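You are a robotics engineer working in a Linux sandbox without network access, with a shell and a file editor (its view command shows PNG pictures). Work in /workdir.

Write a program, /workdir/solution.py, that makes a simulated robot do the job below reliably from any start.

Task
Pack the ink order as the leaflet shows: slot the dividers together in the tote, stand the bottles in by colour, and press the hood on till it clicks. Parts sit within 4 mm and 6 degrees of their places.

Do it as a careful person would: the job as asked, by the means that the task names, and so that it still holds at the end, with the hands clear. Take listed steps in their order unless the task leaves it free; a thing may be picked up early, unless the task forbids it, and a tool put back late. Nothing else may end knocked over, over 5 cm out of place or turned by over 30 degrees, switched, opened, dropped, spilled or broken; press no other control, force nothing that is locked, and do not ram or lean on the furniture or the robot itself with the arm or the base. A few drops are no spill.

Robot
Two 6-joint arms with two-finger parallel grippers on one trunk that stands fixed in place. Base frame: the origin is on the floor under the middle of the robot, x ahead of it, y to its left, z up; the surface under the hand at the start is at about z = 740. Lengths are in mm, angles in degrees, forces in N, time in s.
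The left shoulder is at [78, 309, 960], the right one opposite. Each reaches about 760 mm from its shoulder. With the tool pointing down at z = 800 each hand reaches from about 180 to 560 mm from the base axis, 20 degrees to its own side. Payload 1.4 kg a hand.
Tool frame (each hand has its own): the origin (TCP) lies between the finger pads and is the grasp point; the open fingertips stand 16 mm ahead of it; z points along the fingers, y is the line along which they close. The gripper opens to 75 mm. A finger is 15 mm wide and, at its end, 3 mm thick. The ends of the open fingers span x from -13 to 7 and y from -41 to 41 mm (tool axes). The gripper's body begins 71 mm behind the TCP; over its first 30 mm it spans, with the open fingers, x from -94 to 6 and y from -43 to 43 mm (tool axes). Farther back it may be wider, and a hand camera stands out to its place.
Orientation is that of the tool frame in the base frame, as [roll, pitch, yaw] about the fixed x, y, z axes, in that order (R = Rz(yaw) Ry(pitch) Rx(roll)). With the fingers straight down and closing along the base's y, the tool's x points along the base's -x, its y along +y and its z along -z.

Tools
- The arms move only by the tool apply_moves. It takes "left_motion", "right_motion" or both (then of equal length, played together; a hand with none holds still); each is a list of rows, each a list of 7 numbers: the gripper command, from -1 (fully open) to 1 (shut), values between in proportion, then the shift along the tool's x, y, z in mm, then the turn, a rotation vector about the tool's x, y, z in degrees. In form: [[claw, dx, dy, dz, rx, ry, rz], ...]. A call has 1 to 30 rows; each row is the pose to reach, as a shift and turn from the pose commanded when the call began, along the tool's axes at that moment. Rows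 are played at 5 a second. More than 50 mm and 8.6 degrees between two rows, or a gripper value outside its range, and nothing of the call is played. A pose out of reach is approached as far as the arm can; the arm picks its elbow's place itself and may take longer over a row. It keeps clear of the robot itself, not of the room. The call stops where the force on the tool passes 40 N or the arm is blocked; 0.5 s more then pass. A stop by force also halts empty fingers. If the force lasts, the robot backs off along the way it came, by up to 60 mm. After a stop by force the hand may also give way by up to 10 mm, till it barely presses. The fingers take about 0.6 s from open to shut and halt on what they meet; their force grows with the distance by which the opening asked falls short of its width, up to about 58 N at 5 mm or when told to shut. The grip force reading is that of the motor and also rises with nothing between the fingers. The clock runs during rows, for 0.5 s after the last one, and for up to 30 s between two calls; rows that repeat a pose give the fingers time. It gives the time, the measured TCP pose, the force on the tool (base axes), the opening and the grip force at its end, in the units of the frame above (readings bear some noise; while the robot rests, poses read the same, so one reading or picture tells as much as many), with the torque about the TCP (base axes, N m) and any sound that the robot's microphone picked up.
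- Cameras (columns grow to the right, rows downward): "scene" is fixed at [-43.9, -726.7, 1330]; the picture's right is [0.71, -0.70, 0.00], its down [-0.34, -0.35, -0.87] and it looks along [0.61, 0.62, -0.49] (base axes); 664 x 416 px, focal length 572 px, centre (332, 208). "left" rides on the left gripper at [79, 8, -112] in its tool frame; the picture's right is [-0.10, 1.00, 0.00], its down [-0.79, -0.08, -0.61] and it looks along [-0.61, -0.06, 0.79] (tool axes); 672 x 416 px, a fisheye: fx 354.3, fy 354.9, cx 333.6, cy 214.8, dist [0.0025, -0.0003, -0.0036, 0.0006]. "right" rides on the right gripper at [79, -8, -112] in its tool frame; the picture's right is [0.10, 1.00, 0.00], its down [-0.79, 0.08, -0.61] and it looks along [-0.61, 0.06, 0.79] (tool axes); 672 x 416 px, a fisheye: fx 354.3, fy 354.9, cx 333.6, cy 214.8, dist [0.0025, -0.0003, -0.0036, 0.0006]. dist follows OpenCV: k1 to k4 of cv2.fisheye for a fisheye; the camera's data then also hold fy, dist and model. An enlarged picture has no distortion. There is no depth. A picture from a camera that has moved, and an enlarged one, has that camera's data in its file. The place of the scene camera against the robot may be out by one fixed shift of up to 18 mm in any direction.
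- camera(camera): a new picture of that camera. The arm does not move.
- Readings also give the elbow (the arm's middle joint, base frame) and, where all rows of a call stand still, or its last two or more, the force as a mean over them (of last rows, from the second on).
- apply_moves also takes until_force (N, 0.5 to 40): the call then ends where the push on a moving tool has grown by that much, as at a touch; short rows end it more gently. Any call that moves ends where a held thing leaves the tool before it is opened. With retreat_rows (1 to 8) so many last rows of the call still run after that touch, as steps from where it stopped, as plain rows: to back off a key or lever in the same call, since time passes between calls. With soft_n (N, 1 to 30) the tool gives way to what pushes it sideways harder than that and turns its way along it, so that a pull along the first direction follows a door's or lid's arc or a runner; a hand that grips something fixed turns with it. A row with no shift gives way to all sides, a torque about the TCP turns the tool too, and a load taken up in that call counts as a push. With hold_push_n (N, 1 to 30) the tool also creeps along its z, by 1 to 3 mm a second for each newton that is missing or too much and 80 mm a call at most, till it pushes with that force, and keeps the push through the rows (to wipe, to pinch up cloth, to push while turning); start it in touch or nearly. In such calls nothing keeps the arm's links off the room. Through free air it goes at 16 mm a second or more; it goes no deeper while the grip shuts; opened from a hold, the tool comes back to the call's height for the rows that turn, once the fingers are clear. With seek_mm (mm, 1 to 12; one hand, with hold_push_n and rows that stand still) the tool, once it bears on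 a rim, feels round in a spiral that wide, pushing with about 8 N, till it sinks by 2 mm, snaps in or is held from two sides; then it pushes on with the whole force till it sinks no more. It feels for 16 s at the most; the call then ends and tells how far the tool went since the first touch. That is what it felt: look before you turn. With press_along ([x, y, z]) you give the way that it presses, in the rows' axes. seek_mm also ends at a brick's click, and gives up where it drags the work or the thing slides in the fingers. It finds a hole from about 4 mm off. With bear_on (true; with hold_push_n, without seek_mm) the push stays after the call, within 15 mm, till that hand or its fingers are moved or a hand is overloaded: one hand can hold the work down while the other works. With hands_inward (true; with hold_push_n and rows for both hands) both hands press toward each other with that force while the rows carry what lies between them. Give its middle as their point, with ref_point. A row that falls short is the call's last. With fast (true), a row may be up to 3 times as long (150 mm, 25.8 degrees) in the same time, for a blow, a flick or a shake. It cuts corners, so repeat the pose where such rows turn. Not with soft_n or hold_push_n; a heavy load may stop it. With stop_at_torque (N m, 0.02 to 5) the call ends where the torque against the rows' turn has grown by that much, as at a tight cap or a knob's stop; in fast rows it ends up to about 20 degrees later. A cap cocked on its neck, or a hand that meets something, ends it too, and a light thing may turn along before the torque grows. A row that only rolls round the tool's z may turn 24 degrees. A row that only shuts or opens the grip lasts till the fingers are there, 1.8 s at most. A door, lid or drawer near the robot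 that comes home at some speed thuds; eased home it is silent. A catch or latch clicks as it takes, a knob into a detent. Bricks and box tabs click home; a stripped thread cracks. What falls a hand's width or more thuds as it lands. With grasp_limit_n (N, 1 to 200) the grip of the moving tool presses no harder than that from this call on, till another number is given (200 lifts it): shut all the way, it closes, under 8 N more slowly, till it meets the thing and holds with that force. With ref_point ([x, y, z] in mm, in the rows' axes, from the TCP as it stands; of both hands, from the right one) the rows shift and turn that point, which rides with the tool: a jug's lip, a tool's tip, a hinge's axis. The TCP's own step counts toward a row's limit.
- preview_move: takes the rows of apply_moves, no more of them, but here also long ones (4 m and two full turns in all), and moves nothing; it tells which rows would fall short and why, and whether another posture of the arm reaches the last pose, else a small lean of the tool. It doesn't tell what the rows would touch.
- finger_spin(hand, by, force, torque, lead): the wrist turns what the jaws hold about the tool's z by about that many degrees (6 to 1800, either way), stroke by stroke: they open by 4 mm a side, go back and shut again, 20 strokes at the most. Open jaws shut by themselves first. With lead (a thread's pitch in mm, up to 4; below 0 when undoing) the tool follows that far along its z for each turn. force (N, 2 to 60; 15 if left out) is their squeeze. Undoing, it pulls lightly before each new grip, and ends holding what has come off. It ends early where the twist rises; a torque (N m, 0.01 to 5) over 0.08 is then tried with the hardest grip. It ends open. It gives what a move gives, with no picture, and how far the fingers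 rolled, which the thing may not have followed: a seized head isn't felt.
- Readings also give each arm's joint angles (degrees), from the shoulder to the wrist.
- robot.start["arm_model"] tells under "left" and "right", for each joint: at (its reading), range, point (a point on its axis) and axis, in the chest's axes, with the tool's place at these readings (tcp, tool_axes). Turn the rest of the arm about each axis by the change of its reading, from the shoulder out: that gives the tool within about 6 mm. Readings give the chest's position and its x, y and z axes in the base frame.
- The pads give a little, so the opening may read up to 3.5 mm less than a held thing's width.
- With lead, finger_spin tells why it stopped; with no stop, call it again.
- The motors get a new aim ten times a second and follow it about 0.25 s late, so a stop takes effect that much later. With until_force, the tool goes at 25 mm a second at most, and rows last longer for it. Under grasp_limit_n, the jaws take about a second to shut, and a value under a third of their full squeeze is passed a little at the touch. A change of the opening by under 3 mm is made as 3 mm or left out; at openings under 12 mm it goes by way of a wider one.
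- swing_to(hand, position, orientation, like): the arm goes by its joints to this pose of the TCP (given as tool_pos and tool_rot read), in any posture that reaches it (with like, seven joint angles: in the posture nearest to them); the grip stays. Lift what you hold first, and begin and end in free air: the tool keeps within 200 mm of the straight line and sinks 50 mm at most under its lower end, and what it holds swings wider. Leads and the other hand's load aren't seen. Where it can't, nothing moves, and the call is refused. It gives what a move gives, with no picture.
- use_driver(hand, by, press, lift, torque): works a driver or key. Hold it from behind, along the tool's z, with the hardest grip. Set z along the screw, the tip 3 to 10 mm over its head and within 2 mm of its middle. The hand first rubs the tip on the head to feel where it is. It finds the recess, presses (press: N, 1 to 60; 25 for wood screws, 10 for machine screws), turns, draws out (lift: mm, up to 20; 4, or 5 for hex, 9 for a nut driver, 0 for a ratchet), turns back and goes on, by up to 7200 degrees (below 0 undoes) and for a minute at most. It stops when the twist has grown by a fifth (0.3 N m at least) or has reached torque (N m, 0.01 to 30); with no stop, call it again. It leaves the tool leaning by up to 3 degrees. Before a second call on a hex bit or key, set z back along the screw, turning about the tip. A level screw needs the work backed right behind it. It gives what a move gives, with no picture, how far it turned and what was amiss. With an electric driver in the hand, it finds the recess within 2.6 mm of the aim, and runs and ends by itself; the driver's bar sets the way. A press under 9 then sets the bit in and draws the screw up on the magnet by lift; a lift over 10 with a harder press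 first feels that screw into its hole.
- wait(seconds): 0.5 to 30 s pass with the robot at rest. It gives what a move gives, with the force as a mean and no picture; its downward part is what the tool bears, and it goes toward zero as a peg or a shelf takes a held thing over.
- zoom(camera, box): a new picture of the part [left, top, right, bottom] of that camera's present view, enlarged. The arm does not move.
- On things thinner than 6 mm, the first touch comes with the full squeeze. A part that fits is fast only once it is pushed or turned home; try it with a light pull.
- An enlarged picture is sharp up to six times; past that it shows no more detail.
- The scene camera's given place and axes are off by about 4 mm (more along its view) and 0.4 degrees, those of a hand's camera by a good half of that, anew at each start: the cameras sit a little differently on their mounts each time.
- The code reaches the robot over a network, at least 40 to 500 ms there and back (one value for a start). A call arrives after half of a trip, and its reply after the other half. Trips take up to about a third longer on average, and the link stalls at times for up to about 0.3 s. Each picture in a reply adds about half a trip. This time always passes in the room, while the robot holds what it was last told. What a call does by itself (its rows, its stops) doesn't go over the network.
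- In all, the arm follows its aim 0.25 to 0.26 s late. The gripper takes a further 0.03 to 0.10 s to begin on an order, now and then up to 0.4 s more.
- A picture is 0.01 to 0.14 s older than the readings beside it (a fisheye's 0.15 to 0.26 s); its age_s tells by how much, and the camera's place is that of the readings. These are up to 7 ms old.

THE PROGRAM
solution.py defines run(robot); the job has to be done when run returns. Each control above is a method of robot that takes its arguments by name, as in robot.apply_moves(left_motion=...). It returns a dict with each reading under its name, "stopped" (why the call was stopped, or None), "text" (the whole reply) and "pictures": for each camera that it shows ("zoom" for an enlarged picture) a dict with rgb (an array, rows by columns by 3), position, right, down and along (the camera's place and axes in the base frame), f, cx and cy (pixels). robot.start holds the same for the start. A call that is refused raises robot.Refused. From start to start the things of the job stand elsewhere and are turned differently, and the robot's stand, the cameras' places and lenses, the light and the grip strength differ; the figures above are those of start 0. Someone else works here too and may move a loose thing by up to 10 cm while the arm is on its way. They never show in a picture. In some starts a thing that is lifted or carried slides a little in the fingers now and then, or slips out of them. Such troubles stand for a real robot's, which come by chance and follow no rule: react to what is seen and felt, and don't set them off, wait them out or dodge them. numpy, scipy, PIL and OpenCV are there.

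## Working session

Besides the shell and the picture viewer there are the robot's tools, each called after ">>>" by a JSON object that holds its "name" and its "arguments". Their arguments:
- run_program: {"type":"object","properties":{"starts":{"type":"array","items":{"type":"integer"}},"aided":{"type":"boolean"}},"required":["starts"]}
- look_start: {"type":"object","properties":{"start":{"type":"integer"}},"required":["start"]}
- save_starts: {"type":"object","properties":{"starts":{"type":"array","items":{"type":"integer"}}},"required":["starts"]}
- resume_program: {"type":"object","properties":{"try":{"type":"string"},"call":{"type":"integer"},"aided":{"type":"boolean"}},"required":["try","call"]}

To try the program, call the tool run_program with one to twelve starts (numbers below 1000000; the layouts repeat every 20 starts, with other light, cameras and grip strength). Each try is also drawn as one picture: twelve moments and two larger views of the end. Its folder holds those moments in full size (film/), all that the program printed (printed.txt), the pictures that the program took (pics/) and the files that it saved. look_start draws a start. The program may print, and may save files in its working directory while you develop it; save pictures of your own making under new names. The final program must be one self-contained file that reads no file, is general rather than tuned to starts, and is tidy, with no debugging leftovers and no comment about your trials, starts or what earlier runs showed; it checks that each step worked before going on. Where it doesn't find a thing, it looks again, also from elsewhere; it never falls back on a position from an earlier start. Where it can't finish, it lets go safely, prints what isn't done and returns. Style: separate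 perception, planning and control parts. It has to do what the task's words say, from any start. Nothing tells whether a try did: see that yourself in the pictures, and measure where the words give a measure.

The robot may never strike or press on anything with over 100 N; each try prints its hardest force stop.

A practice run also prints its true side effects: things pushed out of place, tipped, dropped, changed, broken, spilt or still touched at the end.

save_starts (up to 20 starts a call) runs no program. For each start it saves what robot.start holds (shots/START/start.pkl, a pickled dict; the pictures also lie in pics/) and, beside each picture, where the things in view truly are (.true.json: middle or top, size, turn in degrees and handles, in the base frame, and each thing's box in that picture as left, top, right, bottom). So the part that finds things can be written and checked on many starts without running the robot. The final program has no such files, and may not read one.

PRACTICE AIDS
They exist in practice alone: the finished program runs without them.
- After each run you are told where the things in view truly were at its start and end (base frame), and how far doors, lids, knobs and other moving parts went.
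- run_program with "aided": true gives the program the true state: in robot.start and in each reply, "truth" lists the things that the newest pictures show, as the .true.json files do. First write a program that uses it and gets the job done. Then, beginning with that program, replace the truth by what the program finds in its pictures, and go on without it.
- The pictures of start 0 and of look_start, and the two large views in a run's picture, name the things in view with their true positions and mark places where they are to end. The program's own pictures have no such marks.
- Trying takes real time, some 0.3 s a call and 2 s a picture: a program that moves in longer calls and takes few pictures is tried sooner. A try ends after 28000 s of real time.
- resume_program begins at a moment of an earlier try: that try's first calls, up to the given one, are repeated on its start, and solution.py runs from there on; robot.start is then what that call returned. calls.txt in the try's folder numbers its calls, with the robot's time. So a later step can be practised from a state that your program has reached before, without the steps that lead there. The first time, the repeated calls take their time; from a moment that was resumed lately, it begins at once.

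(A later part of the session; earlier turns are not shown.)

```bash
cd /workdir && cat src/70_job.py | sed -n '421,$p'; wc -l src/*.py
```

```text
    def move_bottle(self, plan):
        hand, goal = plan.hand, inverse(self.tote.frame) @ plan.goal
        self.take_bottle(plan)
        self.rise(hand, BOTTLE_HEIGHT + 15, hand.load.place[:3, 3])
        if np.all(np.abs(goal[:2, 3]) < TOTE_INSIDE):
            gate = mouth_gate(upright(nearest_cell(goal), yaw_of(goal)))
            self.hover(hand, gate, 42)
            self.insert(hand, partial(self.see_held, hand), [gate])
            self.set_bottle(hand)
        else:
            self.set_down(hand, plan.goal)

    def set_bottle(self, hand):
        """Stand a held bottle in the middle of the cell that it is in, and measure where it has come to stand."""
        bottle = hand.load
        place = inverse(self.tote.frame) @ bottle.frame
        seat = upright(nearest_cell(place), yaw_of(place))
        self.sink(hand, seat, 55, HOVER + 2)
        self.insert(hand, partial(self.see_held, hand), [floor_gate(seat)])
        self.release(hand, BOTTLE_OPENING - 4, self.tote)
        bottle.place = seat
        self.rise(hand, 45)
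        view = hand.look()
        if self.scene.fix_on_tote(hand, view, loose=bottle):
            self.scene.measure_packed(hand, view, bottle)

    def centre_bottles(self):
        """Set anew the bottles that stand off the middle of their cells."""
        for bottle in self.scene.bottles():
            while self.scene.is_off_centre(bottle):
                bottle.corrections += 1
                plan = plan_centring(self.scene, bottle)
                if plan.hand:
                    self.take_bottle(plan)
                    self.rise(plan.hand, 2 * HOVER)
                    self.set_bottle(plan.hand)

    def next_bottle_move(self, colour):
        """A bottle that is wrong in the tote comes first, then one that stands, then one that lies."""
        scene = self.scene
        waiting = sorted((bottle for bottle in scene.bottles([colour]) if not scene.is_packed(bottle)),
                         key=lambda bottle: -bottle.sightings)
        standing = [bottle for bottle in waiting if not is_lying(bottle.frame)]
        standing = [bottle for bottle in standing if bottle.holder is self.tote][:1] or standing
        cells = [cell for cell in CELLS[colour] if scene.bottle_in(cell) in (None, *standing)]
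        plans = itertools.chain([plan_bottle(scene, standing, cells)],
                                (plan_raising(scene, bottle) for bottle in waiting if is_lying(bottle.frame)),
                                (plan_clearing(scene, bottle) for bottle in waiting))
        plan = next((plan for plan in plans if plan.hand), None)
        if plan is None:
            raise Failure(f"no way was found to put a {COLOUR_NAMES[colour]} bottle in" if waiting
                          else f"a {COLOUR_NAMES[colour]} bottle was not found")
        return plan

    def pack_bottles(self, colour):
        def complete():
            return sum(map(self.scene.is_packed, self.scene.bottles([colour]))) == len(CELLS[colour])

        self.let_go()
        self.stand(self.left, PARKED)
        self.survey_bottles(self.right)
        if self.setbacks:
            self.inspect_cells()
        if self.setbacks and colour in self.scene.missing_colours():
            self.stand(self.right, PARKED)
            self.survey_bottles(self.left)
        for _ in range(14):
            if complete():
                self.inspect_cells()
                self.centre_bottles()
                if complete():
                    return
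            self.move_bottle(self.next_bottle_move(colour))
            self.centre_bottles()
        raise Failure(f"the {COLOUR_NAMES[colour]} bottles are not all in their cells")

    # ---- hood ----

    def take_hood(self, plan):
        hand, hood = plan.hand, plan.thing

        def locate():
            if not self.scene.measure(hand, hand.look(), hood, [3, 3, 1, 0.3, 0.3, 1], 0.25, body=HANDLE):
                raise Failure("the hood is not where it was")
            plan.keep_turn(np.subtract(HANDLE_CENTRE, [HANDLE_SIZE[0], 0, 0]))

        self.poise(plan, 60)
        self.steer(hand, locate, partial(plan.poised, 52), [8, 5, 8, 3, 3, 3], 2)
        hand.follow(straight_path(hand, plan.poised(30), plan.poised(2)))
        self.steer(hand, lambda: None, partial(plan.poised, 0), [2, 3, 3, 2, 2, 2], 3)
        self.grasp(plan)
        self.rise(hand, max(CLEAR - 15 - hood.frame[2, 3], 40))

    def fetch_hood(self):
        self.stand(self.right, PARKED)
        if self.scene.hood.holder is None:
            self.look_for("hood", self.left, self.scene.find_hood, HOOD_VIEWS)
        plan = plan_hood(self.scene)
        if plan.hand is None:
            raise Failure("no way was found to put the hood on")
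        self.stand(plan.hand.partner, PARKED)
        self.take_hood(plan)

    def set_hood(self, plan):
        hand, watcher, hood = plan.hand, plan.hand.partner, plan.thing
        routes = plan_hood_routes(self.scene, hand, inverse(self.tote.frame) @ plan.goal)
        self.hover(hand, routes[0][0], 65)
        for place in HOOD_WATCH:
            self.stand_by_tote(watcher, place)
            self.watch(watcher, hood)
        self.hover(hand, routes[0][0], 3 * HOVER)
        self.insert(hand, partial(self.watch, watcher, hood), *routes)
        self.release(hand, HOOD_OPENING, self.tote)
        self.rise(hand, 45)

    def hood_sits(self):
        """Whether the hood rests level on the tote's flange, by the mean of two views."""
        hood, errors = self.scene.hood, []
        self.stand(self.left, PARKED)
        for place in HOOD_WATCH[::-1]:
            self.stand_by_tote(self.right, place)
            errors.append(offset(self.tote.frame, self.watch(self.right, hood))[:3] - HOOD_SEAT[:3, 3])
        return np.abs(np.mean(errors, 0)).max() < 4 and angle_between(hood.frame[:3, 2], UP) < 3.5

    def press_hood(self):
        """Both hands press on the hood's top, with more in reserve after each setback."""
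        self.stand(self.right, PARKED)
        posts = plan_hood_press(self.scene, 32 + 4 * self.setbacks)
        for hand, tool in posts:
            hand.claw = 1.0
            self.travel(hand, shifted(tool, 30 * UP))
        if not self.bear_down(posts, 22):
            raise Failure("the hood did not click")

    def close_tote(self):
        hood = self.scene.hood
        if hood.holder is None or hood.holder is self.tote and not self.hood_sits():
            self.fetch_hood()
        if hood.holder in self.hands:
            self.set_hood(self.plan)
            if not self.hood_sits():
                raise Failure("the hood does not sit on the tote")
        self.press_hood()

    # ---- the whole ----

    def steps(self):
        return [("finding the things", self.survey),
                *[(f"divider {number}", partial(self.pack_divider, *seat))
                  for number, seat in enumerate(DIVIDER_SEATS, 1)],
                *[(f"the {name} bottles", partial(self.pack_bottles, colour)) for colour, name in COLOUR_NAMES.items()],
                ("the hood", self.close_tote)]

    def persist(self, name, step):
        """Do a step; where it fails, lift the hands clear and take it up again.  Tells whether it was done."""
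        self.plan = None
        for self.setbacks in range(ATTEMPTS):
            try:
                for hand in self.hands if self.setbacks else ():
                    self.get_clear(hand)
                step()
                return True
            except (Failure, np.linalg.LinAlgError) as failure:
                print(f"Setback with {name}: {failure}.")
                if isinstance(failure, Slipped):
                    self.scene.forget(failure.thing)
        return False

    def withdraw(self):
        for hand in self.hands:
            self.get_clear(hand)
        self.let_go()
        for hand in self.hands:
            self.stand(hand, PARKED)


def run(robot):
    job = Job(robot)
    steps = job.steps()
    while steps and job.persist(*steps[0]):
        steps.pop(0)
    job.persist("withdrawing", job.withdraw)
    print("Not done: " + ", ".join(name for name, _ in steps) + "." if steps else "The order is packed.")
   264 src/10_geometry.py
   163 src/20_models.py
    63 src/25_kinematics.py
   292 src/30_vision.py
   404 src/40_scene.py
   388 src/50_planning.py
   225 src/60_control.py
   604 src/70_job.py
  2403 total
```

>>> {"name": "run_program", "arguments": {"starts": [314,315,316,317,318,319,320,321,334,339,343,350], "aided": false}}

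```text
start 314: the program ran to its end; ended at 1337 s after 579 calls; force stops 0; side effects: none; picture: runs/051_start314/film.png
truly, at the start (base frame, mm): short divider middle [469.0, 214.0, 782.0], turned 4.0 degrees; short divider middle [466.0, 252.0, 782.0], turned 4.0 degrees; short divider middle [463.0, 290.0, 782.0], turned 4.0 degrees; long divider middle [461.0, 328.0, 782.0], turned 4.0 degrees; long divider middle [458.0, 366.0, 782.0], turned 4.0 degrees; red ink bottle middle [500.0, -212.0, 791.0], turned -92.0 degrees; blue ink bottle middle [382.0, -143.0, 791.0], turned -44.0 degrees; blue ink bottle middle [346.0, -314.0, 791.0], turned -11.0 degrees; red ink bottle middle [589.0, -140.0, 791.0], turned -24.0 degrees; black ink bottle middle [370.0, -219.0, 791.0], turned 7.0 degrees; black ink bottle middle [519.0, -282.0, 791.0], turned 23.0 degrees; black ink bottle middle [424.0, -305.0, 791.0], turned 45.0 degrees; black ink bottle middle [590.0, -214.0, 791.0], turned 71.0 degrees; red ink bottle middle [522.0, -381.0, 791.0], turned 95.0 degrees; blue ink bottle middle [706.0, -340.0, 791.0], turned 130.0 degrees; blue ink bottle middle [477.0, -136.0, 791.0], turned 148.0 degrees
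truly, at the end (base frame, mm): short divider middle [533.0, 90.0, 784.0], turned 1.0 degrees; short divider middle [533.0, 40.0, 784.0], turned 1.0 degrees; short divider middle [533.0, -9.0, 784.0], turned 0.0 degrees; long divider middle [559.0, 41.0, 784.0], turned -90.0 degrees; long divider middle [509.0, 40.0, 784.0], turned -90.0 degrees; red ink bottle middle [584.0, 115.0, 799.0], turned -55.0 degrees; blue ink bottle middle [583.0, 65.0, 799.0], turned -17.0 degrees; blue ink bottle middle [485.0, 64.0, 799.0], turned 27.0 degrees; red ink bottle middle [484.0, 114.0, 799.0], turned 9.0 degrees; black ink bottle middle [535.0, 114.0, 799.0], turned 49.0 degrees; black ink bottle middle [535.0, -36.0, 799.0], turned 104.0 degrees; black ink bottle middle [534.0, 15.0, 799.0], turned 117.0 degrees; black ink bottle middle [534.0, 64.0, 799.0], turned 127.0 degrees; red ink bottle middle [485.0, -34.0, 799.0], turned 164.0 degrees; blue ink bottle middle [484.0, 15.0, 799.0], turned 157.0 degrees; blue ink bottle middle [583.0, 15.0, 799.0], turned 149.0 degrees
The order is packed.

start 315: the program ran to its end; ended at 1291 s after 625 calls; force stops 0; side effects: none; picture: runs/051_start315/film.png
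truly, at the start (base frame, mm): short divider middle [520.0, 152.0, 782.0], turned 1.0 degrees; short divider middle [520.0, 190.0, 782.0], turned 1.0 degrees; short divider middle [519.0, 228.0, 782.0], turned 1.0 degrees; long divider middle [519.0, 266.0, 782.0], turned 1.0 degrees; long divider middle [519.0, 304.0, 782.0], turned 1.0 degrees; red ink bottle middle [512.0, -263.0, 791.0], turned -87.0 degrees; blue ink bottle middle [370.0, -182.0, 791.0], turned -81.0 degrees; blue ink bottle middle [385.0, -426.0, 791.0], turned -78.0 degrees; red ink bottle middle [651.0, -188.0, 791.0], turned -16.0 degrees; black ink bottle middle [361.0, -260.0, 791.0], turned 33.0 degrees; black ink bottle middle [434.0, -263.0, 791.0], turned 2.0 degrees; black ink bottle middle [481.0, -339.0, 791.0], turned 45.0 degrees; black ink bottle middle [600.0, -265.0, 791.0], turned 77.0 degrees; red ink bottle middle [489.0, -445.0, 791.0], turned 65.0 degrees; blue ink bottle middle [695.0, -414.0, 791.0], turned 99.0 degrees; blue ink bottle middle [508.0, -192.0, 791.0], turned 150.0 degrees
truly, at the end (base frame, mm): short divider middle [535.0, 41.0, 784.0], turned 2.0 degrees; short divider middle [535.0, -9.0, 784.0], turned 2.0 degrees; short divider middle [535.0, -60.0, 784.0], turned 1.0 degrees; long divider middle [510.0, -10.0, 784.0], turned -90.0 degrees; long divider middle [560.0, -9.0, 784.0], turned -90.0 degrees; red ink bottle middle [484.0, 65.0, 799.0], turned -50.0 degrees; blue ink bottle middle [586.0, 18.0, 799.0], turned -69.0 degrees; blue ink bottle middle [586.0, -36.0, 799.0], turned -16.0 degrees; red ink bottle middle [485.0, -85.0, 799.0], turned -20.0 degrees; black ink bottle middle [537.0, 67.0, 799.0], turned 61.0 degrees; black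 ink bottle middle [535.0, -84.0, 799.0], turned 47.0 degrees; black ink bottle middle [535.0, -34.0, 799.0], turned 114.0 degrees; black ink bottle middle [536.0, 15.0, 799.0], turned 132.0 degrees; red ink bottle middle [587.0, 66.0, 799.0], turned 83.0 degrees; blue ink bottle middle [485.0, -35.0, 799.0], turned 116.0 degrees; blue ink bottle middle [486.0, 15.0, 799.0], turned 177.0 degrees
Setback with the hood: the hood slipped out of the fingers.
The order is packed.

start 316: the program ran to its end; ended at 2914 s after 1044 calls; force stops 0; side effects: none; picture: runs/051_start316/film.png
truly, at the start (base frame, mm): short divider middle [532.0, 160.0, 782.0], turned -6.0 degrees; short divider middle [536.0, 198.0, 782.0], turned -6.0 degrees; short divider middle [540.0, 236.0, 782.0], turned -6.0 degrees; long divider middle [544.0, 274.0, 782.0], turned -6.0 degrees; long divider middle [548.0, 311.0, 782.0], turned -6.0 degrees; red ink bottle middle [508.0, -267.0, 791.0], turned -92.0 degrees; blue ink bottle middle [361.0, -132.0, 791.0], turned -55.0 degrees; blue ink bottle middle [360.0, -293.0, 791.0], turned -8.0 degrees; red ink bottle middle [590.0, -190.0, 791.0], turned -21.0 degrees; black ink bottle middle [408.0, -219.0, 791.0], turned -11.0 degrees; black ink bottle middle [515.0, -338.0, 791.0], turned 25.0 degrees; black ink bottle middle [439.0, -338.0, 791.0], turned 74.0 degrees; black ink bottle middle [579.0, -262.0, 791.0], turned 76.0 degrees; red ink bottle middle [500.0, -431.0, 791.0], turned 65.0 degrees; blue ink bottle middle [584.0, -452.0, 791.0], turned 110.0 degrees; blue ink bottle middle [494.0, -199.0, 791.0], turned 140.0 degrees
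truly, at the end (base frame, mm): short divider middle [534.0, 41.0, 784.0], turned -1.0 degrees; short divider middle [534.0, -10.0, 784.0], turned 0.0 degrees; short divider middle [534.0, -59.0, 784.0], turned -1.0 degrees; long divider middle [559.0, -10.0, 784.0], turned -90.0 degrees; long divider middle [510.0, -9.0, 784.0], turned -90.0 degrees; red ink bottle middle [508.0, -267.0, 791.0], turned -92.0 degrees; blue ink bottle middle [585.0, 14.0, 799.0], turned -59.0 degrees; blue ink bottle middle [584.0, -35.0, 799.0], turned 15.0 degrees; red ink bottle middle [590.0, -190.0, 791.0], turned -21.0 degrees; black ink bottle middle [533.0, 15.0, 799.0], turned 19.0 degrees; black ink bottle middle [536.0, -35.0, 799.0], turned 77.0 degrees; black ink bottle middle [535.0, 68.0, 799.0], turned 113.0 degrees; black ink bottle middle [535.0, -83.0, 799.0], turned 131.0 degrees; red ink bottle middle [500.0, -431.0, 791.0], turned 65.0 degrees; blue ink bottle middle [484.0, 15.0, 799.0], turned 151.0 degrees; blue ink bottle middle [492.0, -150.0, 786.0], turned 138.0 degrees
Setback with the blue bottles: the blue bottle slipped out of the fingers.
Setback with the blue bottles: the blue bottle slipped out of the fingers.
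Setback with the blue bottles: a blue bottle was not found.
Setback with the blue bottles: a blue bottle was not found.
Setback with the blue bottles: a blue bottle was not found.
Setback with the blue bottles: a blue bottle was not found.
Setback with the blue bottles: a blue bottle was not found.
Setback with the blue bottles: a blue bottle was not found.
Setback with the blue bottles: a blue bottle was not found.
Setback with the blue bottles: a blue bottle was not found.
Setback with the blue bottles: a blue bottle was not found.
Setback with the blue bottles: a blue bottle was not found.
Setback with the blue bottles: a blue bottle was not found.
Setback with the blue bottles: a blue bottle was not found.
Setback with the blue bottles: a blue bottle was not found.
Setback with the blue bottles: a blue bottle was not found.
Setback with the blue bottles: a blue bottle was not found.
Setback with the blue bottles: a blue bottle was not found.
Setback with the blue bottles: a blue bottle was not found.
Setback with the blue bottles: a blue bottle was not found.
Not done: the blue bottles, the red bottles, the hood.

start 317: the program ran to its end; ended at 1219 s after 588 calls; force stops 0; side effects: none; picture: runs/051_start317/film.png
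truly, at the start (base frame, mm): short divider middle [531.0, 155.0, 782.0], turned 1.0 degrees; short divider middle [530.0, 193.0, 782.0], turned 1.0 degrees; short divider middle [529.0, 231.0, 782.0], turned 1.0 degrees; long divider middle [528.0, 269.0, 782.0], turned 1.0 degrees; long divider middle [527.0, 307.0, 782.0], turned 1.0 degrees; red ink bottle middle [499.0, -265.0, 791.0], turned -91.0 degrees; blue ink bottle middle [349.0, -167.0, 791.0], turned -96.0 degrees; blue ink bottle middle [403.0, -442.0, 791.0], turned -35.0 degrees; red ink bottle middle [622.0, -192.0, 791.0], turned -17.0 degrees; black ink bottle middle [338.0, -259.0, 791.0], turned -3.0 degrees; black ink bottle middle [515.0, -338.0, 791.0], turned 25.0 degrees; black ink bottle middle [424.0, -210.0, 791.0], turned 11.0 degrees; black ink bottle middle [614.0, -261.0, 791.0], turned 86.0 degrees; red ink bottle middle [503.0, -438.0, 791.0], turned 96.0 degrees; blue ink bottle middle [693.0, -352.0, 791.0], turned 115.0 degrees; blue ink bottle middle [498.0, -186.0, 791.0], turned 135.0 degrees
truly, at the end (base frame, mm): short divider middle [533.0, 40.0, 784.0], turned 0.0 degrees; short divider middle [533.0, -10.0, 784.0], turned 0.0 degrees; short divider middle [534.0, -60.0, 784.0], turned -1.0 degrees; long divider middle [509.0, -9.0, 784.0], turned -90.0 degrees; long divider middle [559.0, -10.0, 784.0], turned -90.0 degrees; red ink bottle middle [484.0, -83.0, 799.0], turned -132.0 degrees; blue ink bottle middle [584.0, -35.0, 799.0], turned -79.0 degrees; blue ink bottle middle [583.0, 16.0, 799.0], turned 12.0 degrees; red ink bottle middle [485.0, 65.0, 799.0], turned 25.0 degrees; black ink bottle middle [535.0, -84.0, 799.0], turned 46.0 degrees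; black ink bottle middle [535.0, 15.0, 799.0], turned 88.0 degrees; black ink bottle middle [534.0, 65.0, 799.0], turned 41.0 degrees; black ink bottle middle [536.0, -36.0, 799.0], turned 146.0 degrees; red ink bottle middle [585.0, -85.0, 799.0], turned 135.0 degrees; blue ink bottle middle [485.0, -36.0, 799.0], turned 142.0 degrees; blue ink bottle middle [485.0, 15.0, 799.0], turned 163.0 degrees
The order is packed.

start 318: the program ran to its end; ended at 1195 s after 562 calls; force stops 0; side effects: none; picture: runs/051_start318/film.png
truly, at the start (base frame, mm): short divider middle [549.0, 160.0, 782.0], turned 7.0 degrees; short divider middle [544.0, 198.0, 782.0], turned 7.0 degrees; short divider middle [539.0, 235.0, 782.0], turned 7.0 degrees; long divider middle [534.0, 273.0, 782.0], turned 7.0 degrees; long divider middle [530.0, 311.0, 782.0], turned 7.0 degrees; red ink bottle middle [523.0, -260.0, 791.0], turned -98.0 degrees; blue ink bottle middle [423.0, -174.0, 791.0], turned -37.0 degrees; blue ink bottle middle [380.0, -427.0, 791.0], turned -78.0 degrees; red ink bottle middle [632.0, -188.0, 791.0], turned 6.0 degrees; black ink bottle middle [363.0, -268.0, 791.0], turned -30.0 degrees; black ink bottle middle [515.0, -336.0, 791.0], turned 22.0 degrees; black ink bottle middle [405.0, -346.0, 791.0], turned 68.0 degrees; black ink bottle middle [600.0, -259.0, 791.0], turned 66.0 degrees; red ink bottle middle [470.0, -451.0, 791.0], turned 112.0 degrees; blue ink bottle middle [662.0, -438.0, 791.0], turned 96.0 degrees; blue ink bottle middle [502.0, -183.0, 791.0], turned 136.0 degrees
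truly, at the end (base frame, mm): short divider middle [535.0, 41.0, 784.0], turned 1.0 degrees; short divider middle [535.0, -9.0, 784.0], turned 1.0 degrees; short divider middle [536.0, -59.0, 784.0], turned -1.0 degrees; long divider middle [511.0, -9.0, 784.0], turned -90.0 degrees; long divider middle [560.0, -9.0, 784.0], turned -90.0 degrees; red ink bottle middle [486.0, -84.0, 799.0], turned -162.0 degrees; blue ink bottle middle [585.0, -36.0, 799.0], turned -15.0 degrees; blue ink bottle middle [586.0, 18.0, 799.0], turned -28.0 degrees; red ink bottle middle [585.0, -84.0, 799.0], turned 2.0 degrees; black ink bottle middle [537.0, 68.0, 799.0], turned 2.0 degrees; black ink bottle middle [537.0, -34.0, 799.0], turned 87.0 degrees; black ink bottle middle [537.0, 15.0, 799.0], turned 128.0 degrees; black ink bottle middle [537.0, -84.0, 799.0], turned 113.0 degrees; red ink bottle middle [586.0, 67.0, 799.0], turned 130.0 degrees; blue ink bottle middle [485.0, -35.0, 799.0], turned 120.0 degrees; blue ink bottle middle [486.0, 16.0, 799.0], turned 156.0 degrees
The order is packed.

start 319: the program ran to its end; ended at 1217 s after 571 calls; force stops 0; side effects: none; picture: runs/051_start319/film.png
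truly, at the start (base frame, mm): short divider middle [531.0, 111.0, 782.0], turned 6.0 degrees; short divider middle [527.0, 149.0, 782.0], turned 6.0 degrees; short divider middle [523.0, 187.0, 782.0], turned 6.0 degrees; long divider middle [519.0, 225.0, 782.0], turned 6.0 degrees; long divider middle [516.0, 263.0, 782.0], turned 6.0 degrees; red ink bottle middle [554.0, -312.0, 791.0], turned -101.0 degrees; blue ink bottle middle [366.0, -166.0, 791.0], turned -57.0 degrees; blue ink bottle middle [466.0, -479.0, 791.0], turned -55.0 degrees; red ink bottle middle [641.0, -236.0, 791.0], turned -30.0 degrees; black ink bottle middle [389.0, -252.0, 791.0], turned -20.0 degrees; black ink bottle middle [457.0, -299.0, 791.0], turned -11.0 degrees; black ink bottle middle [463.0, -402.0, 791.0], turned 49.0 degrees; black ink bottle middle [714.0, -319.0, 791.0], turned 56.0 degrees; red ink bottle middle [567.0, -481.0, 791.0], turned 91.0 degrees; blue ink bottle middle [715.0, -481.0, 791.0], turned 105.0 degrees; blue ink bottle middle [526.0, -244.0, 791.0], turned 167.0 degrees
truly, at the end (base frame, mm): short divider middle [584.0, -110.0, 784.0], turned 0.0 degrees; short divider middle [584.0, -10.0, 784.0], turned 1.0 degrees; short divider middle [584.0, -60.0, 784.0], turned 1.0 degrees; long divider middle [559.0, -59.0, 784.0], turned -90.0 degrees; long divider middle [609.0, -60.0, 784.0], turned -90.0 degrees; red ink bottle middle [534.0, 15.0, 799.0], turned -43.0 degrees; blue ink bottle middle [535.0, -34.0, 799.0], turned -47.0 degrees; blue ink bottle middle [634.0, -84.0, 799.0], turned -26.0 degrees; red ink bottle middle [633.0, -135.0, 799.0], turned -20.0 degrees; black ink bottle middle [584.0, 16.0, 799.0], turned -1.0 degrees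; black ink bottle middle [585.0, -35.0, 799.0], turned 57.0 degrees; black ink bottle middle [585.0, -86.0, 799.0], turned 120.0 degrees; black ink bottle middle [584.0, -135.0, 799.0], turned 96.0 degrees; red ink bottle middle [634.0, 15.0, 799.0], turned 120.0 degrees; blue ink bottle middle [536.0, -87.0, 799.0], turned 136.0 degrees; blue ink bottle middle [634.0, -36.0, 799.0], turned 161.0 degrees
The order is packed.

start 320: the program ran to its end; ended at 1345 s after 580 calls; force stops 0; side effects: none; picture: runs/051_start320/film.png
truly, at the start (base frame, mm): short divider middle [563.0, 147.0, 782.0], turned 1.0 degrees; short divider middle [562.0, 185.0, 782.0], turned 1.0 degrees; short divider middle [562.0, 223.0, 782.0], turned 1.0 degrees; long divider middle [561.0, 261.0, 782.0], turned 1.0 degrees; long divider middle [561.0, 299.0, 782.0], turned 1.0 degrees; red ink bottle middle [515.0, -264.0, 791.0], turned -90.0 degrees; blue ink bottle middle [353.0, -134.0, 791.0], turned -54.0 degrees; blue ink bottle middle [366.0, -344.0, 791.0], turned -42.0 degrees; red ink bottle middle [631.0, -183.0, 791.0], turned 4.0 degrees; black ink bottle middle [378.0, -223.0, 791.0], turned -15.0 degrees; black ink bottle middle [515.0, -338.0, 791.0], turned 25.0 degrees; black ink bottle middle [440.0, -338.0, 791.0], turned 48.0 degrees; black ink bottle middle [619.0, -271.0, 791.0], turned 86.0 degrees; red ink bottle middle [436.0, -426.0, 791.0], turned 61.0 degrees; blue ink bottle middle [570.0, -437.0, 791.0], turned 141.0 degrees; blue ink bottle middle [459.0, -178.0, 791.0], turned 128.0 degrees
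truly, at the end (base frame, mm): short divider middle [533.0, 40.0, 784.0], turned 0.0 degrees; short divider middle [533.0, -10.0, 784.0], turned 0.0 degrees; short divider middle [534.0, -60.0, 784.0], turned -1.0 degrees; long divider middle [509.0, -9.0, 784.0], turned -90.0 degrees; long divider middle [559.0, -10.0, 784.0], turned -90.0 degrees; red ink bottle middle [483.0, -85.0, 799.0], turned -135.0 degrees; blue ink bottle middle [583.0, -35.0, 799.0], turned -77.0 degrees; blue ink bottle middle [583.0, 14.0, 799.0], turned -1.0 degrees; red ink bottle middle [584.0, -85.0, 799.0], turned -9.0 degrees; black ink bottle middle [534.0, 15.0, 799.0], turned 34.0 degrees; black ink bottle middle [535.0, -35.0, 799.0], turned 98.0 degrees; black ink bottle middle [536.0, 65.0, 799.0], turned 99.0 degrees; black ink bottle middle [535.0, -85.0, 799.0], turned 150.0 degrees; red ink bottle middle [585.0, 65.0, 799.0], turned 81.0 degrees; blue ink bottle middle [485.0, 15.0, 799.0], turned -161.0 degrees; blue ink bottle middle [486.0, -34.0, 799.0], turned 69.0 degrees
The order is packed.

start 321: the program ran to its end; ended at 1378 s after 584 calls; force stops 0; side effects: none; picture: runs/051_start321/film.png
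truly, at the start (base frame, mm): short divider middle [526.0, 156.0, 782.0], turned 7.0 degrees; short divider middle [522.0, 194.0, 782.0], turned 7.0 degrees; short divider middle [517.0, 232.0, 782.0], turned 7.0 degrees; long divider middle [512.0, 269.0, 782.0], turned 7.0 degrees; long divider middle [507.0, 307.0, 782.0], turned 7.0 degrees; red ink bottle middle [511.0, -264.0, 791.0], turned -87.0 degrees; blue ink bottle middle [328.0, -131.0, 791.0], turned -31.0 degrees; blue ink bottle middle [435.0, -421.0, 791.0], turned -42.0 degrees; red ink bottle middle [613.0, -183.0, 791.0], turned -4.0 degrees; black ink bottle middle [421.0, -195.0, 791.0], turned -31.0 degrees; black ink bottle middle [515.0, -343.0, 791.0], turned 25.0 degrees; black ink bottle middle [380.0, -303.0, 791.0], turned 77.0 degrees; black ink bottle middle [594.0, -266.0, 791.0], turned 82.0 degrees; red ink bottle middle [512.0, -438.0, 791.0], turned 112.0 degrees; blue ink bottle middle [666.0, -398.0, 791.0], turned 96.0 degrees; blue ink bottle middle [521.0, -197.0, 791.0], turned 145.0 degrees
truly, at the end (base frame, mm): short divider middle [534.0, 41.0, 784.0], turned 1.0 degrees; short divider middle [534.0, -9.0, 784.0], turned 0.0 degrees; short divider middle [535.0, -59.0, 784.0], turned -1.0 degrees; long divider middle [510.0, -9.0, 784.0], turned -90.0 degrees; long divider middle [559.0, -9.0, 784.0], turned -90.0 degrees; red ink bottle middle [486.0, -84.0, 799.0], turned -122.0 degrees; blue ink bottle middle [484.0, 14.0, 799.0], turned -34.0 degrees; blue ink bottle middle [484.0, -34.0, 799.0], turned -5.0 degrees; red ink bottle middle [585.0, -84.0, 799.0], turned 8.0 degrees; black ink bottle middle [535.0, -84.0, 799.0], turned 7.0 degrees; black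 ink bottle middle [534.0, -34.0, 799.0], turned 104.0 degrees; black ink bottle middle [535.0, 65.0, 799.0], turned 117.0 degrees; black ink bottle middle [535.0, 14.0, 799.0], turned 143.0 degrees; red ink bottle middle [585.0, 65.0, 799.0], turned 171.0 degrees; blue ink bottle middle [585.0, 15.0, 799.0], turned 136.0 degrees; blue ink bottle middle [585.0, -35.0, 799.0], turned 166.0 degrees
The order is packed.

start 334: the program ran to its end; ended at 1206 s after 598 calls; force stops 0; side effects: none; picture: runs/051_start334/film.png
truly, at the start (base frame, mm): short divider middle [469.0, 214.0, 782.0], turned 4.0 degrees; short divider middle [466.0, 252.0, 782.0], turned 4.0 degrees; short divider middle [463.0, 290.0, 782.0], turned 4.0 degrees; long divider middle [461.0, 328.0, 782.0], turned 4.0 degrees; long divider middle [458.0, 366.0, 782.0], turned 4.0 degrees; red ink bottle middle [500.0, -212.0, 791.0], turned -92.0 degrees; blue ink bottle middle [382.0, -143.0, 791.0], turned -44.0 degrees; blue ink bottle middle [346.0, -314.0, 791.0], turned -11.0 degrees; red ink bottle middle [589.0, -140.0, 791.0], turned -24.0 degrees; black ink bottle middle [370.0, -219.0, 791.0], turned 7.0 degrees; black ink bottle middle [519.0, -282.0, 791.0], turned 23.0 degrees; black ink bottle middle [424.0, -305.0, 791.0], turned 45.0 degrees; black ink bottle middle [590.0, -214.0, 791.0], turned 71.0 degrees; red ink bottle middle [522.0, -381.0, 791.0], turned 95.0 degrees; blue ink bottle middle [706.0, -340.0, 791.0], turned 130.0 degrees; blue ink bottle middle [477.0, -136.0, 791.0], turned 148.0 degrees
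truly, at the end (base frame, mm): short divider middle [533.0, 91.0, 784.0], turned 1.0 degrees; short divider middle [533.0, 41.0, 784.0], turned 0.0 degrees; short divider middle [533.0, -9.0, 784.0], turned 1.0 degrees; long divider middle [559.0, 41.0, 784.0], turned -90.0 degrees; long divider middle [509.0, 41.0, 784.0], turned -90.0 degrees; red ink bottle middle [584.0, 115.0, 799.0], turned -59.0 degrees; blue ink bottle middle [585.0, 64.0, 799.0], turned -14.0 degrees; blue ink bottle middle [484.0, 64.0, 799.0], turned 34.0 degrees; red ink bottle middle [584.0, -34.0, 799.0], turned -25.0 degrees; black ink bottle middle [535.0, 15.0, 799.0], turned 54.0 degrees; black ink bottle middle [536.0, -35.0, 799.0], turned 81.0 degrees; black ink bottle middle [536.0, 66.0, 799.0], turned 117.0 degrees; black ink bottle middle [533.0, 117.0, 799.0], turned 99.0 degrees; red ink bottle middle [485.0, -34.0, 799.0], turned 149.0 degrees; blue ink bottle middle [485.0, 16.0, 799.0], turned 145.0 degrees; blue ink bottle middle [583.0, 17.0, 799.0], turned 135.0 degrees
The order is packed.

start 339: the program ran to its end; ended at 1354 s after 682 calls; force stops 0; side effects: none; picture: runs/051_start339/film.png
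truly, at the start (base frame, mm): short divider middle [531.0, 111.0, 782.0], turned 6.0 degrees; short divider middle [527.0, 149.0, 782.0], turned 6.0 degrees; short divider middle [523.0, 187.0, 782.0], turned 6.0 degrees; long divider middle [519.0, 225.0, 782.0], turned 6.0 degrees; long divider middle [516.0, 263.0, 782.0], turned 6.0 degrees; red ink bottle middle [554.0, -312.0, 791.0], turned -101.0 degrees; blue ink bottle middle [366.0, -166.0, 791.0], turned -57.0 degrees; blue ink bottle middle [466.0, -479.0, 791.0], turned -55.0 degrees; red ink bottle middle [641.0, -236.0, 791.0], turned -30.0 degrees; black ink bottle middle [389.0, -252.0, 791.0], turned -20.0 degrees; black ink bottle middle [457.0, -299.0, 791.0], turned -11.0 degrees; black ink bottle middle [463.0, -402.0, 791.0], turned 49.0 degrees; black ink bottle middle [714.0, -319.0, 791.0], turned 56.0 degrees; red ink bottle middle [567.0, -481.0, 791.0], turned 91.0 degrees; blue ink bottle middle [715.0, -481.0, 791.0], turned 105.0 degrees; blue ink bottle middle [526.0, -244.0, 791.0], turned 167.0 degrees
truly, at the end (base frame, mm): short divider middle [585.0, -109.0, 784.0], turned 0.0 degrees; short divider middle [584.0, -9.0, 784.0], turned 0.0 degrees; short divider middle [584.0, -59.0, 784.0], turned 0.0 degrees; long divider middle [560.0, -59.0, 784.0], turned -90.0 degrees; long divider middle [610.0, -59.0, 784.0], turned -90.0 degrees; red ink bottle middle [635.0, -135.0, 799.0], turned -80.0 degrees; blue ink bottle middle [534.0, -35.0, 799.0], turned -48.0 degrees; blue ink bottle middle [633.0, -84.0, 799.0], turned -23.0 degrees; red ink bottle middle [535.0, -135.0, 799.0], turned -20.0 degrees; black ink bottle middle [585.0, 15.0, 799.0], turned 0.0 degrees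; black ink bottle middle [586.0, -34.0, 799.0], turned 56.0 degrees; black ink bottle middle [585.0, -84.0, 799.0], turned 104.0 degrees; black ink bottle middle [584.0, -135.0, 799.0], turned 96.0 degrees; red ink bottle middle [537.0, 16.0, 799.0], turned 165.0 degrees; blue ink bottle middle [534.0, -85.0, 799.0], turned 134.0 degrees; blue ink bottle middle [633.0, -35.0, 799.0], turned 169.0 degrees
Setback with the blue bottles: the blue bottle slipped out of the fingers.
The order is packed.

start 343: the program ran to its end; ended at 1330 s after 680 calls; force stops 0; side effects: none; picture: runs/051_start343/film.png
truly, at the start (base frame, mm): short divider middle [522.0, 120.0, 782.0], turned 3.0 degrees; short divider middle [520.0, 158.0, 782.0], turned 3.0 degrees; short divider middle [518.0, 196.0, 782.0], turned 3.0 degrees; long divider middle [516.0, 234.0, 782.0], turned 3.0 degrees; long divider middle [514.0, 272.0, 782.0], turned 3.0 degrees; red ink bottle middle [504.0, -312.0, 791.0], turned -94.0 degrees; blue ink bottle middle [357.0, -145.0, 791.0], turned -39.0 degrees; blue ink bottle middle [326.0, -376.0, 791.0], turned -45.0 degrees; red ink bottle middle [669.0, -205.0, 791.0], turned 10.0 degrees; black ink bottle middle [376.0, -230.0, 791.0], turned -23.0 degrees; black ink bottle middle [515.0, -393.0, 791.0], turned 18.0 degrees; black ink bottle middle [436.0, -310.0, 791.0], turned 62.0 degrees; black ink bottle middle [652.0, -305.0, 791.0], turned 90.0 degrees; red ink bottle middle [421.0, -420.0, 791.0], turned 76.0 degrees; blue ink bottle middle [562.0, -489.0, 791.0], turned 84.0 degrees; blue ink bottle middle [528.0, -242.0, 791.0], turned 128.0 degrees
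truly, at the end (base frame, mm): short divider middle [534.0, -9.0, 784.0], turned 0.0 degrees; short divider middle [534.0, -59.0, 784.0], turned 0.0 degrees; short divider middle [534.0, -109.0, 784.0], turned 0.0 degrees; long divider middle [509.0, -58.0, 784.0], turned -90.0 degrees; long divider middle [559.0, -59.0, 784.0], turned -90.0 degrees; red ink bottle middle [586.0, -134.0, 799.0], turned -75.0 degrees; blue ink bottle middle [584.0, -36.0, 799.0], turned -39.0 degrees; blue ink bottle middle [485.0, -84.0, 799.0], turned 4.0 degrees; red ink bottle middle [484.0, 17.0, 799.0], turned 62.0 degrees; black ink bottle middle [533.0, -34.0, 799.0], turned 37.0 degrees; black ink bottle middle [535.0, -84.0, 799.0], turned 83.0 degrees; black ink bottle middle [534.0, 15.0, 799.0], turned 89.0 degrees; black ink bottle middle [533.0, -135.0, 799.0], turned 143.0 degrees; red ink bottle middle [585.0, 17.0, 799.0], turned 90.0 degrees; blue ink bottle middle [483.0, -35.0, 799.0], turned -59.0 degrees; blue ink bottle middle [584.0, -84.0, 799.0], turned 137.0 degrees
Setback with the black bottles: the black bottle slipped out of the fingers.
Setback with the blue bottles: the blue bottle slipped out of the fingers.
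Setback with the blue bottles: the blue bottle slipped out of the fingers.
Setback with the red bottles: the red bottle slipped out of the fingers.
Setback with the red bottles: the red bottle slipped out of the fingers.
The order is packed.

start 350: the program ran to its end; ended at 1186 s after 605 calls; force stops 0; side effects: none; picture: runs/051_start350/film.png
truly, at the start (base frame, mm): short divider middle [520.0, 162.0, 782.0], turned 9.0 degrees; short divider middle [514.0, 200.0, 782.0], turned 9.0 degrees; short divider middle [509.0, 237.0, 782.0], turned 9.0 degrees; long divider middle [503.0, 275.0, 782.0], turned 9.0 degrees; long divider middle [497.0, 312.0, 782.0], turned 9.0 degrees; red ink bottle middle [521.0, -267.0, 791.0], turned -89.0 degrees; blue ink bottle middle [370.0, -162.0, 791.0], turned -79.0 degrees; blue ink bottle middle [363.0, -354.0, 791.0], turned -28.0 degrees; red ink bottle middle [642.0, -196.0, 791.0], turned -13.0 degrees; black ink bottle middle [344.0, -240.0, 791.0], turned -33.0 degrees; black ink bottle middle [518.0, -333.0, 791.0], turned 11.0 degrees; black ink bottle middle [439.0, -325.0, 791.0], turned 73.0 degrees; black ink bottle middle [681.0, -283.0, 791.0], turned 72.0 degrees; red ink bottle middle [493.0, -454.0, 791.0], turned 108.0 degrees; blue ink bottle middle [646.0, -435.0, 791.0], turned 138.0 degrees; blue ink bottle middle [546.0, -182.0, 791.0], turned 139.0 degrees
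truly, at the end (base frame, mm): short divider middle [534.0, 40.0, 784.0], turned 0.0 degrees; short divider middle [534.0, -10.0, 784.0], turned 0.0 degrees; short divider middle [535.0, -60.0, 784.0], turned -1.0 degrees; long divider middle [509.0, -9.0, 784.0], turned -90.0 degrees; long divider middle [559.0, -10.0, 784.0], turned -90.0 degrees; red ink bottle middle [483.0, -83.0, 799.0], turned -131.0 degrees; blue ink bottle middle [585.0, -33.0, 799.0], turned -57.0 degrees; blue ink bottle middle [584.0, 17.0, 799.0], turned 13.0 degrees; red ink bottle middle [585.0, -84.0, 799.0], turned 18.0 degrees; black ink bottle middle [535.0, 16.0, 799.0], turned 2.0 degrees; black ink bottle middle [535.0, -34.0, 799.0], turned 83.0 degrees; black ink bottle middle [535.0, 67.0, 799.0], turned 111.0 degrees; black ink bottle middle [535.0, -86.0, 799.0], turned 108.0 degrees; red ink bottle middle [583.0, 67.0, 799.0], turned 123.0 degrees; blue ink bottle middle [483.0, -35.0, 799.0], turned -164.0 degrees; blue ink bottle middle [485.0, 16.0, 799.0], turned 173.0 degrees
The order is packed.
```

```bash
cd /workdir && ls runs/051_start316/pics | wc -l && ls runs/051_start316/pics | sort -n | tail -24 && ls runs/051_start316/film && cat tmp/mont.py
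```

```text
972
1091_zoom.json
1091_zoom.png
1093_zoom.json
1093_zoom.png
1095_zoom.json
1095_zoom.png
1097_zoom.json
1097_zoom.png
1099_zoom.json
1099_zoom.png
1102_zoom.json
1102_zoom.png
1104_zoom.json
1104_zoom.png
1106_zoom.json
1106_zoom.png
1109_zoom.json
1109_zoom.png
1111_zoom.json
1111_zoom.png
1113_zoom.json
1113_zoom.png
1115_zoom.json
1115_zoom.png
00_0s.png
01_64s.png
02_163s.png
03_257s.png
04_418s.png
05_645s.png
06_995s.png
07_1233s.png
08_1527s.png
09_1892s.png
10_2596s.png
11_2914s.png
import glob,cv2,numpy as np,sys
d=sys.argv[1];a,b=int(sys.argv[2]),int(sys.argv[3]);st=int(sys.argv[4]) if len(sys.argv)>4 else 1
calls=[l.split() for l in open(d+'/calls.txt')]
z=[int(c[0]) for c in calls if c[-1]=='zoom']
files=sorted(glob.glob(d+'/pics/*_zoom.png'),key=lambda f:int(f.split('/')[-1].split('_')[0]))
sel=[(c,f) for c,f in zip(z,files) if a<=c<=b][::st]
ims=[]
for c,f in sel:
    im=cv2.resize(cv2.imread(f),(300,236))
    cv2.putText(im,str(c),(3,20),0,.7,(0,255,255),2);ims.append(im)
while len(ims)%6: ims.append(ims[0]*0)
cv2.imwrite('tmp/m.png',np.vstack([np.hstack(ims[i:i+6]) for i in range(0,len(ims),6)]))
```

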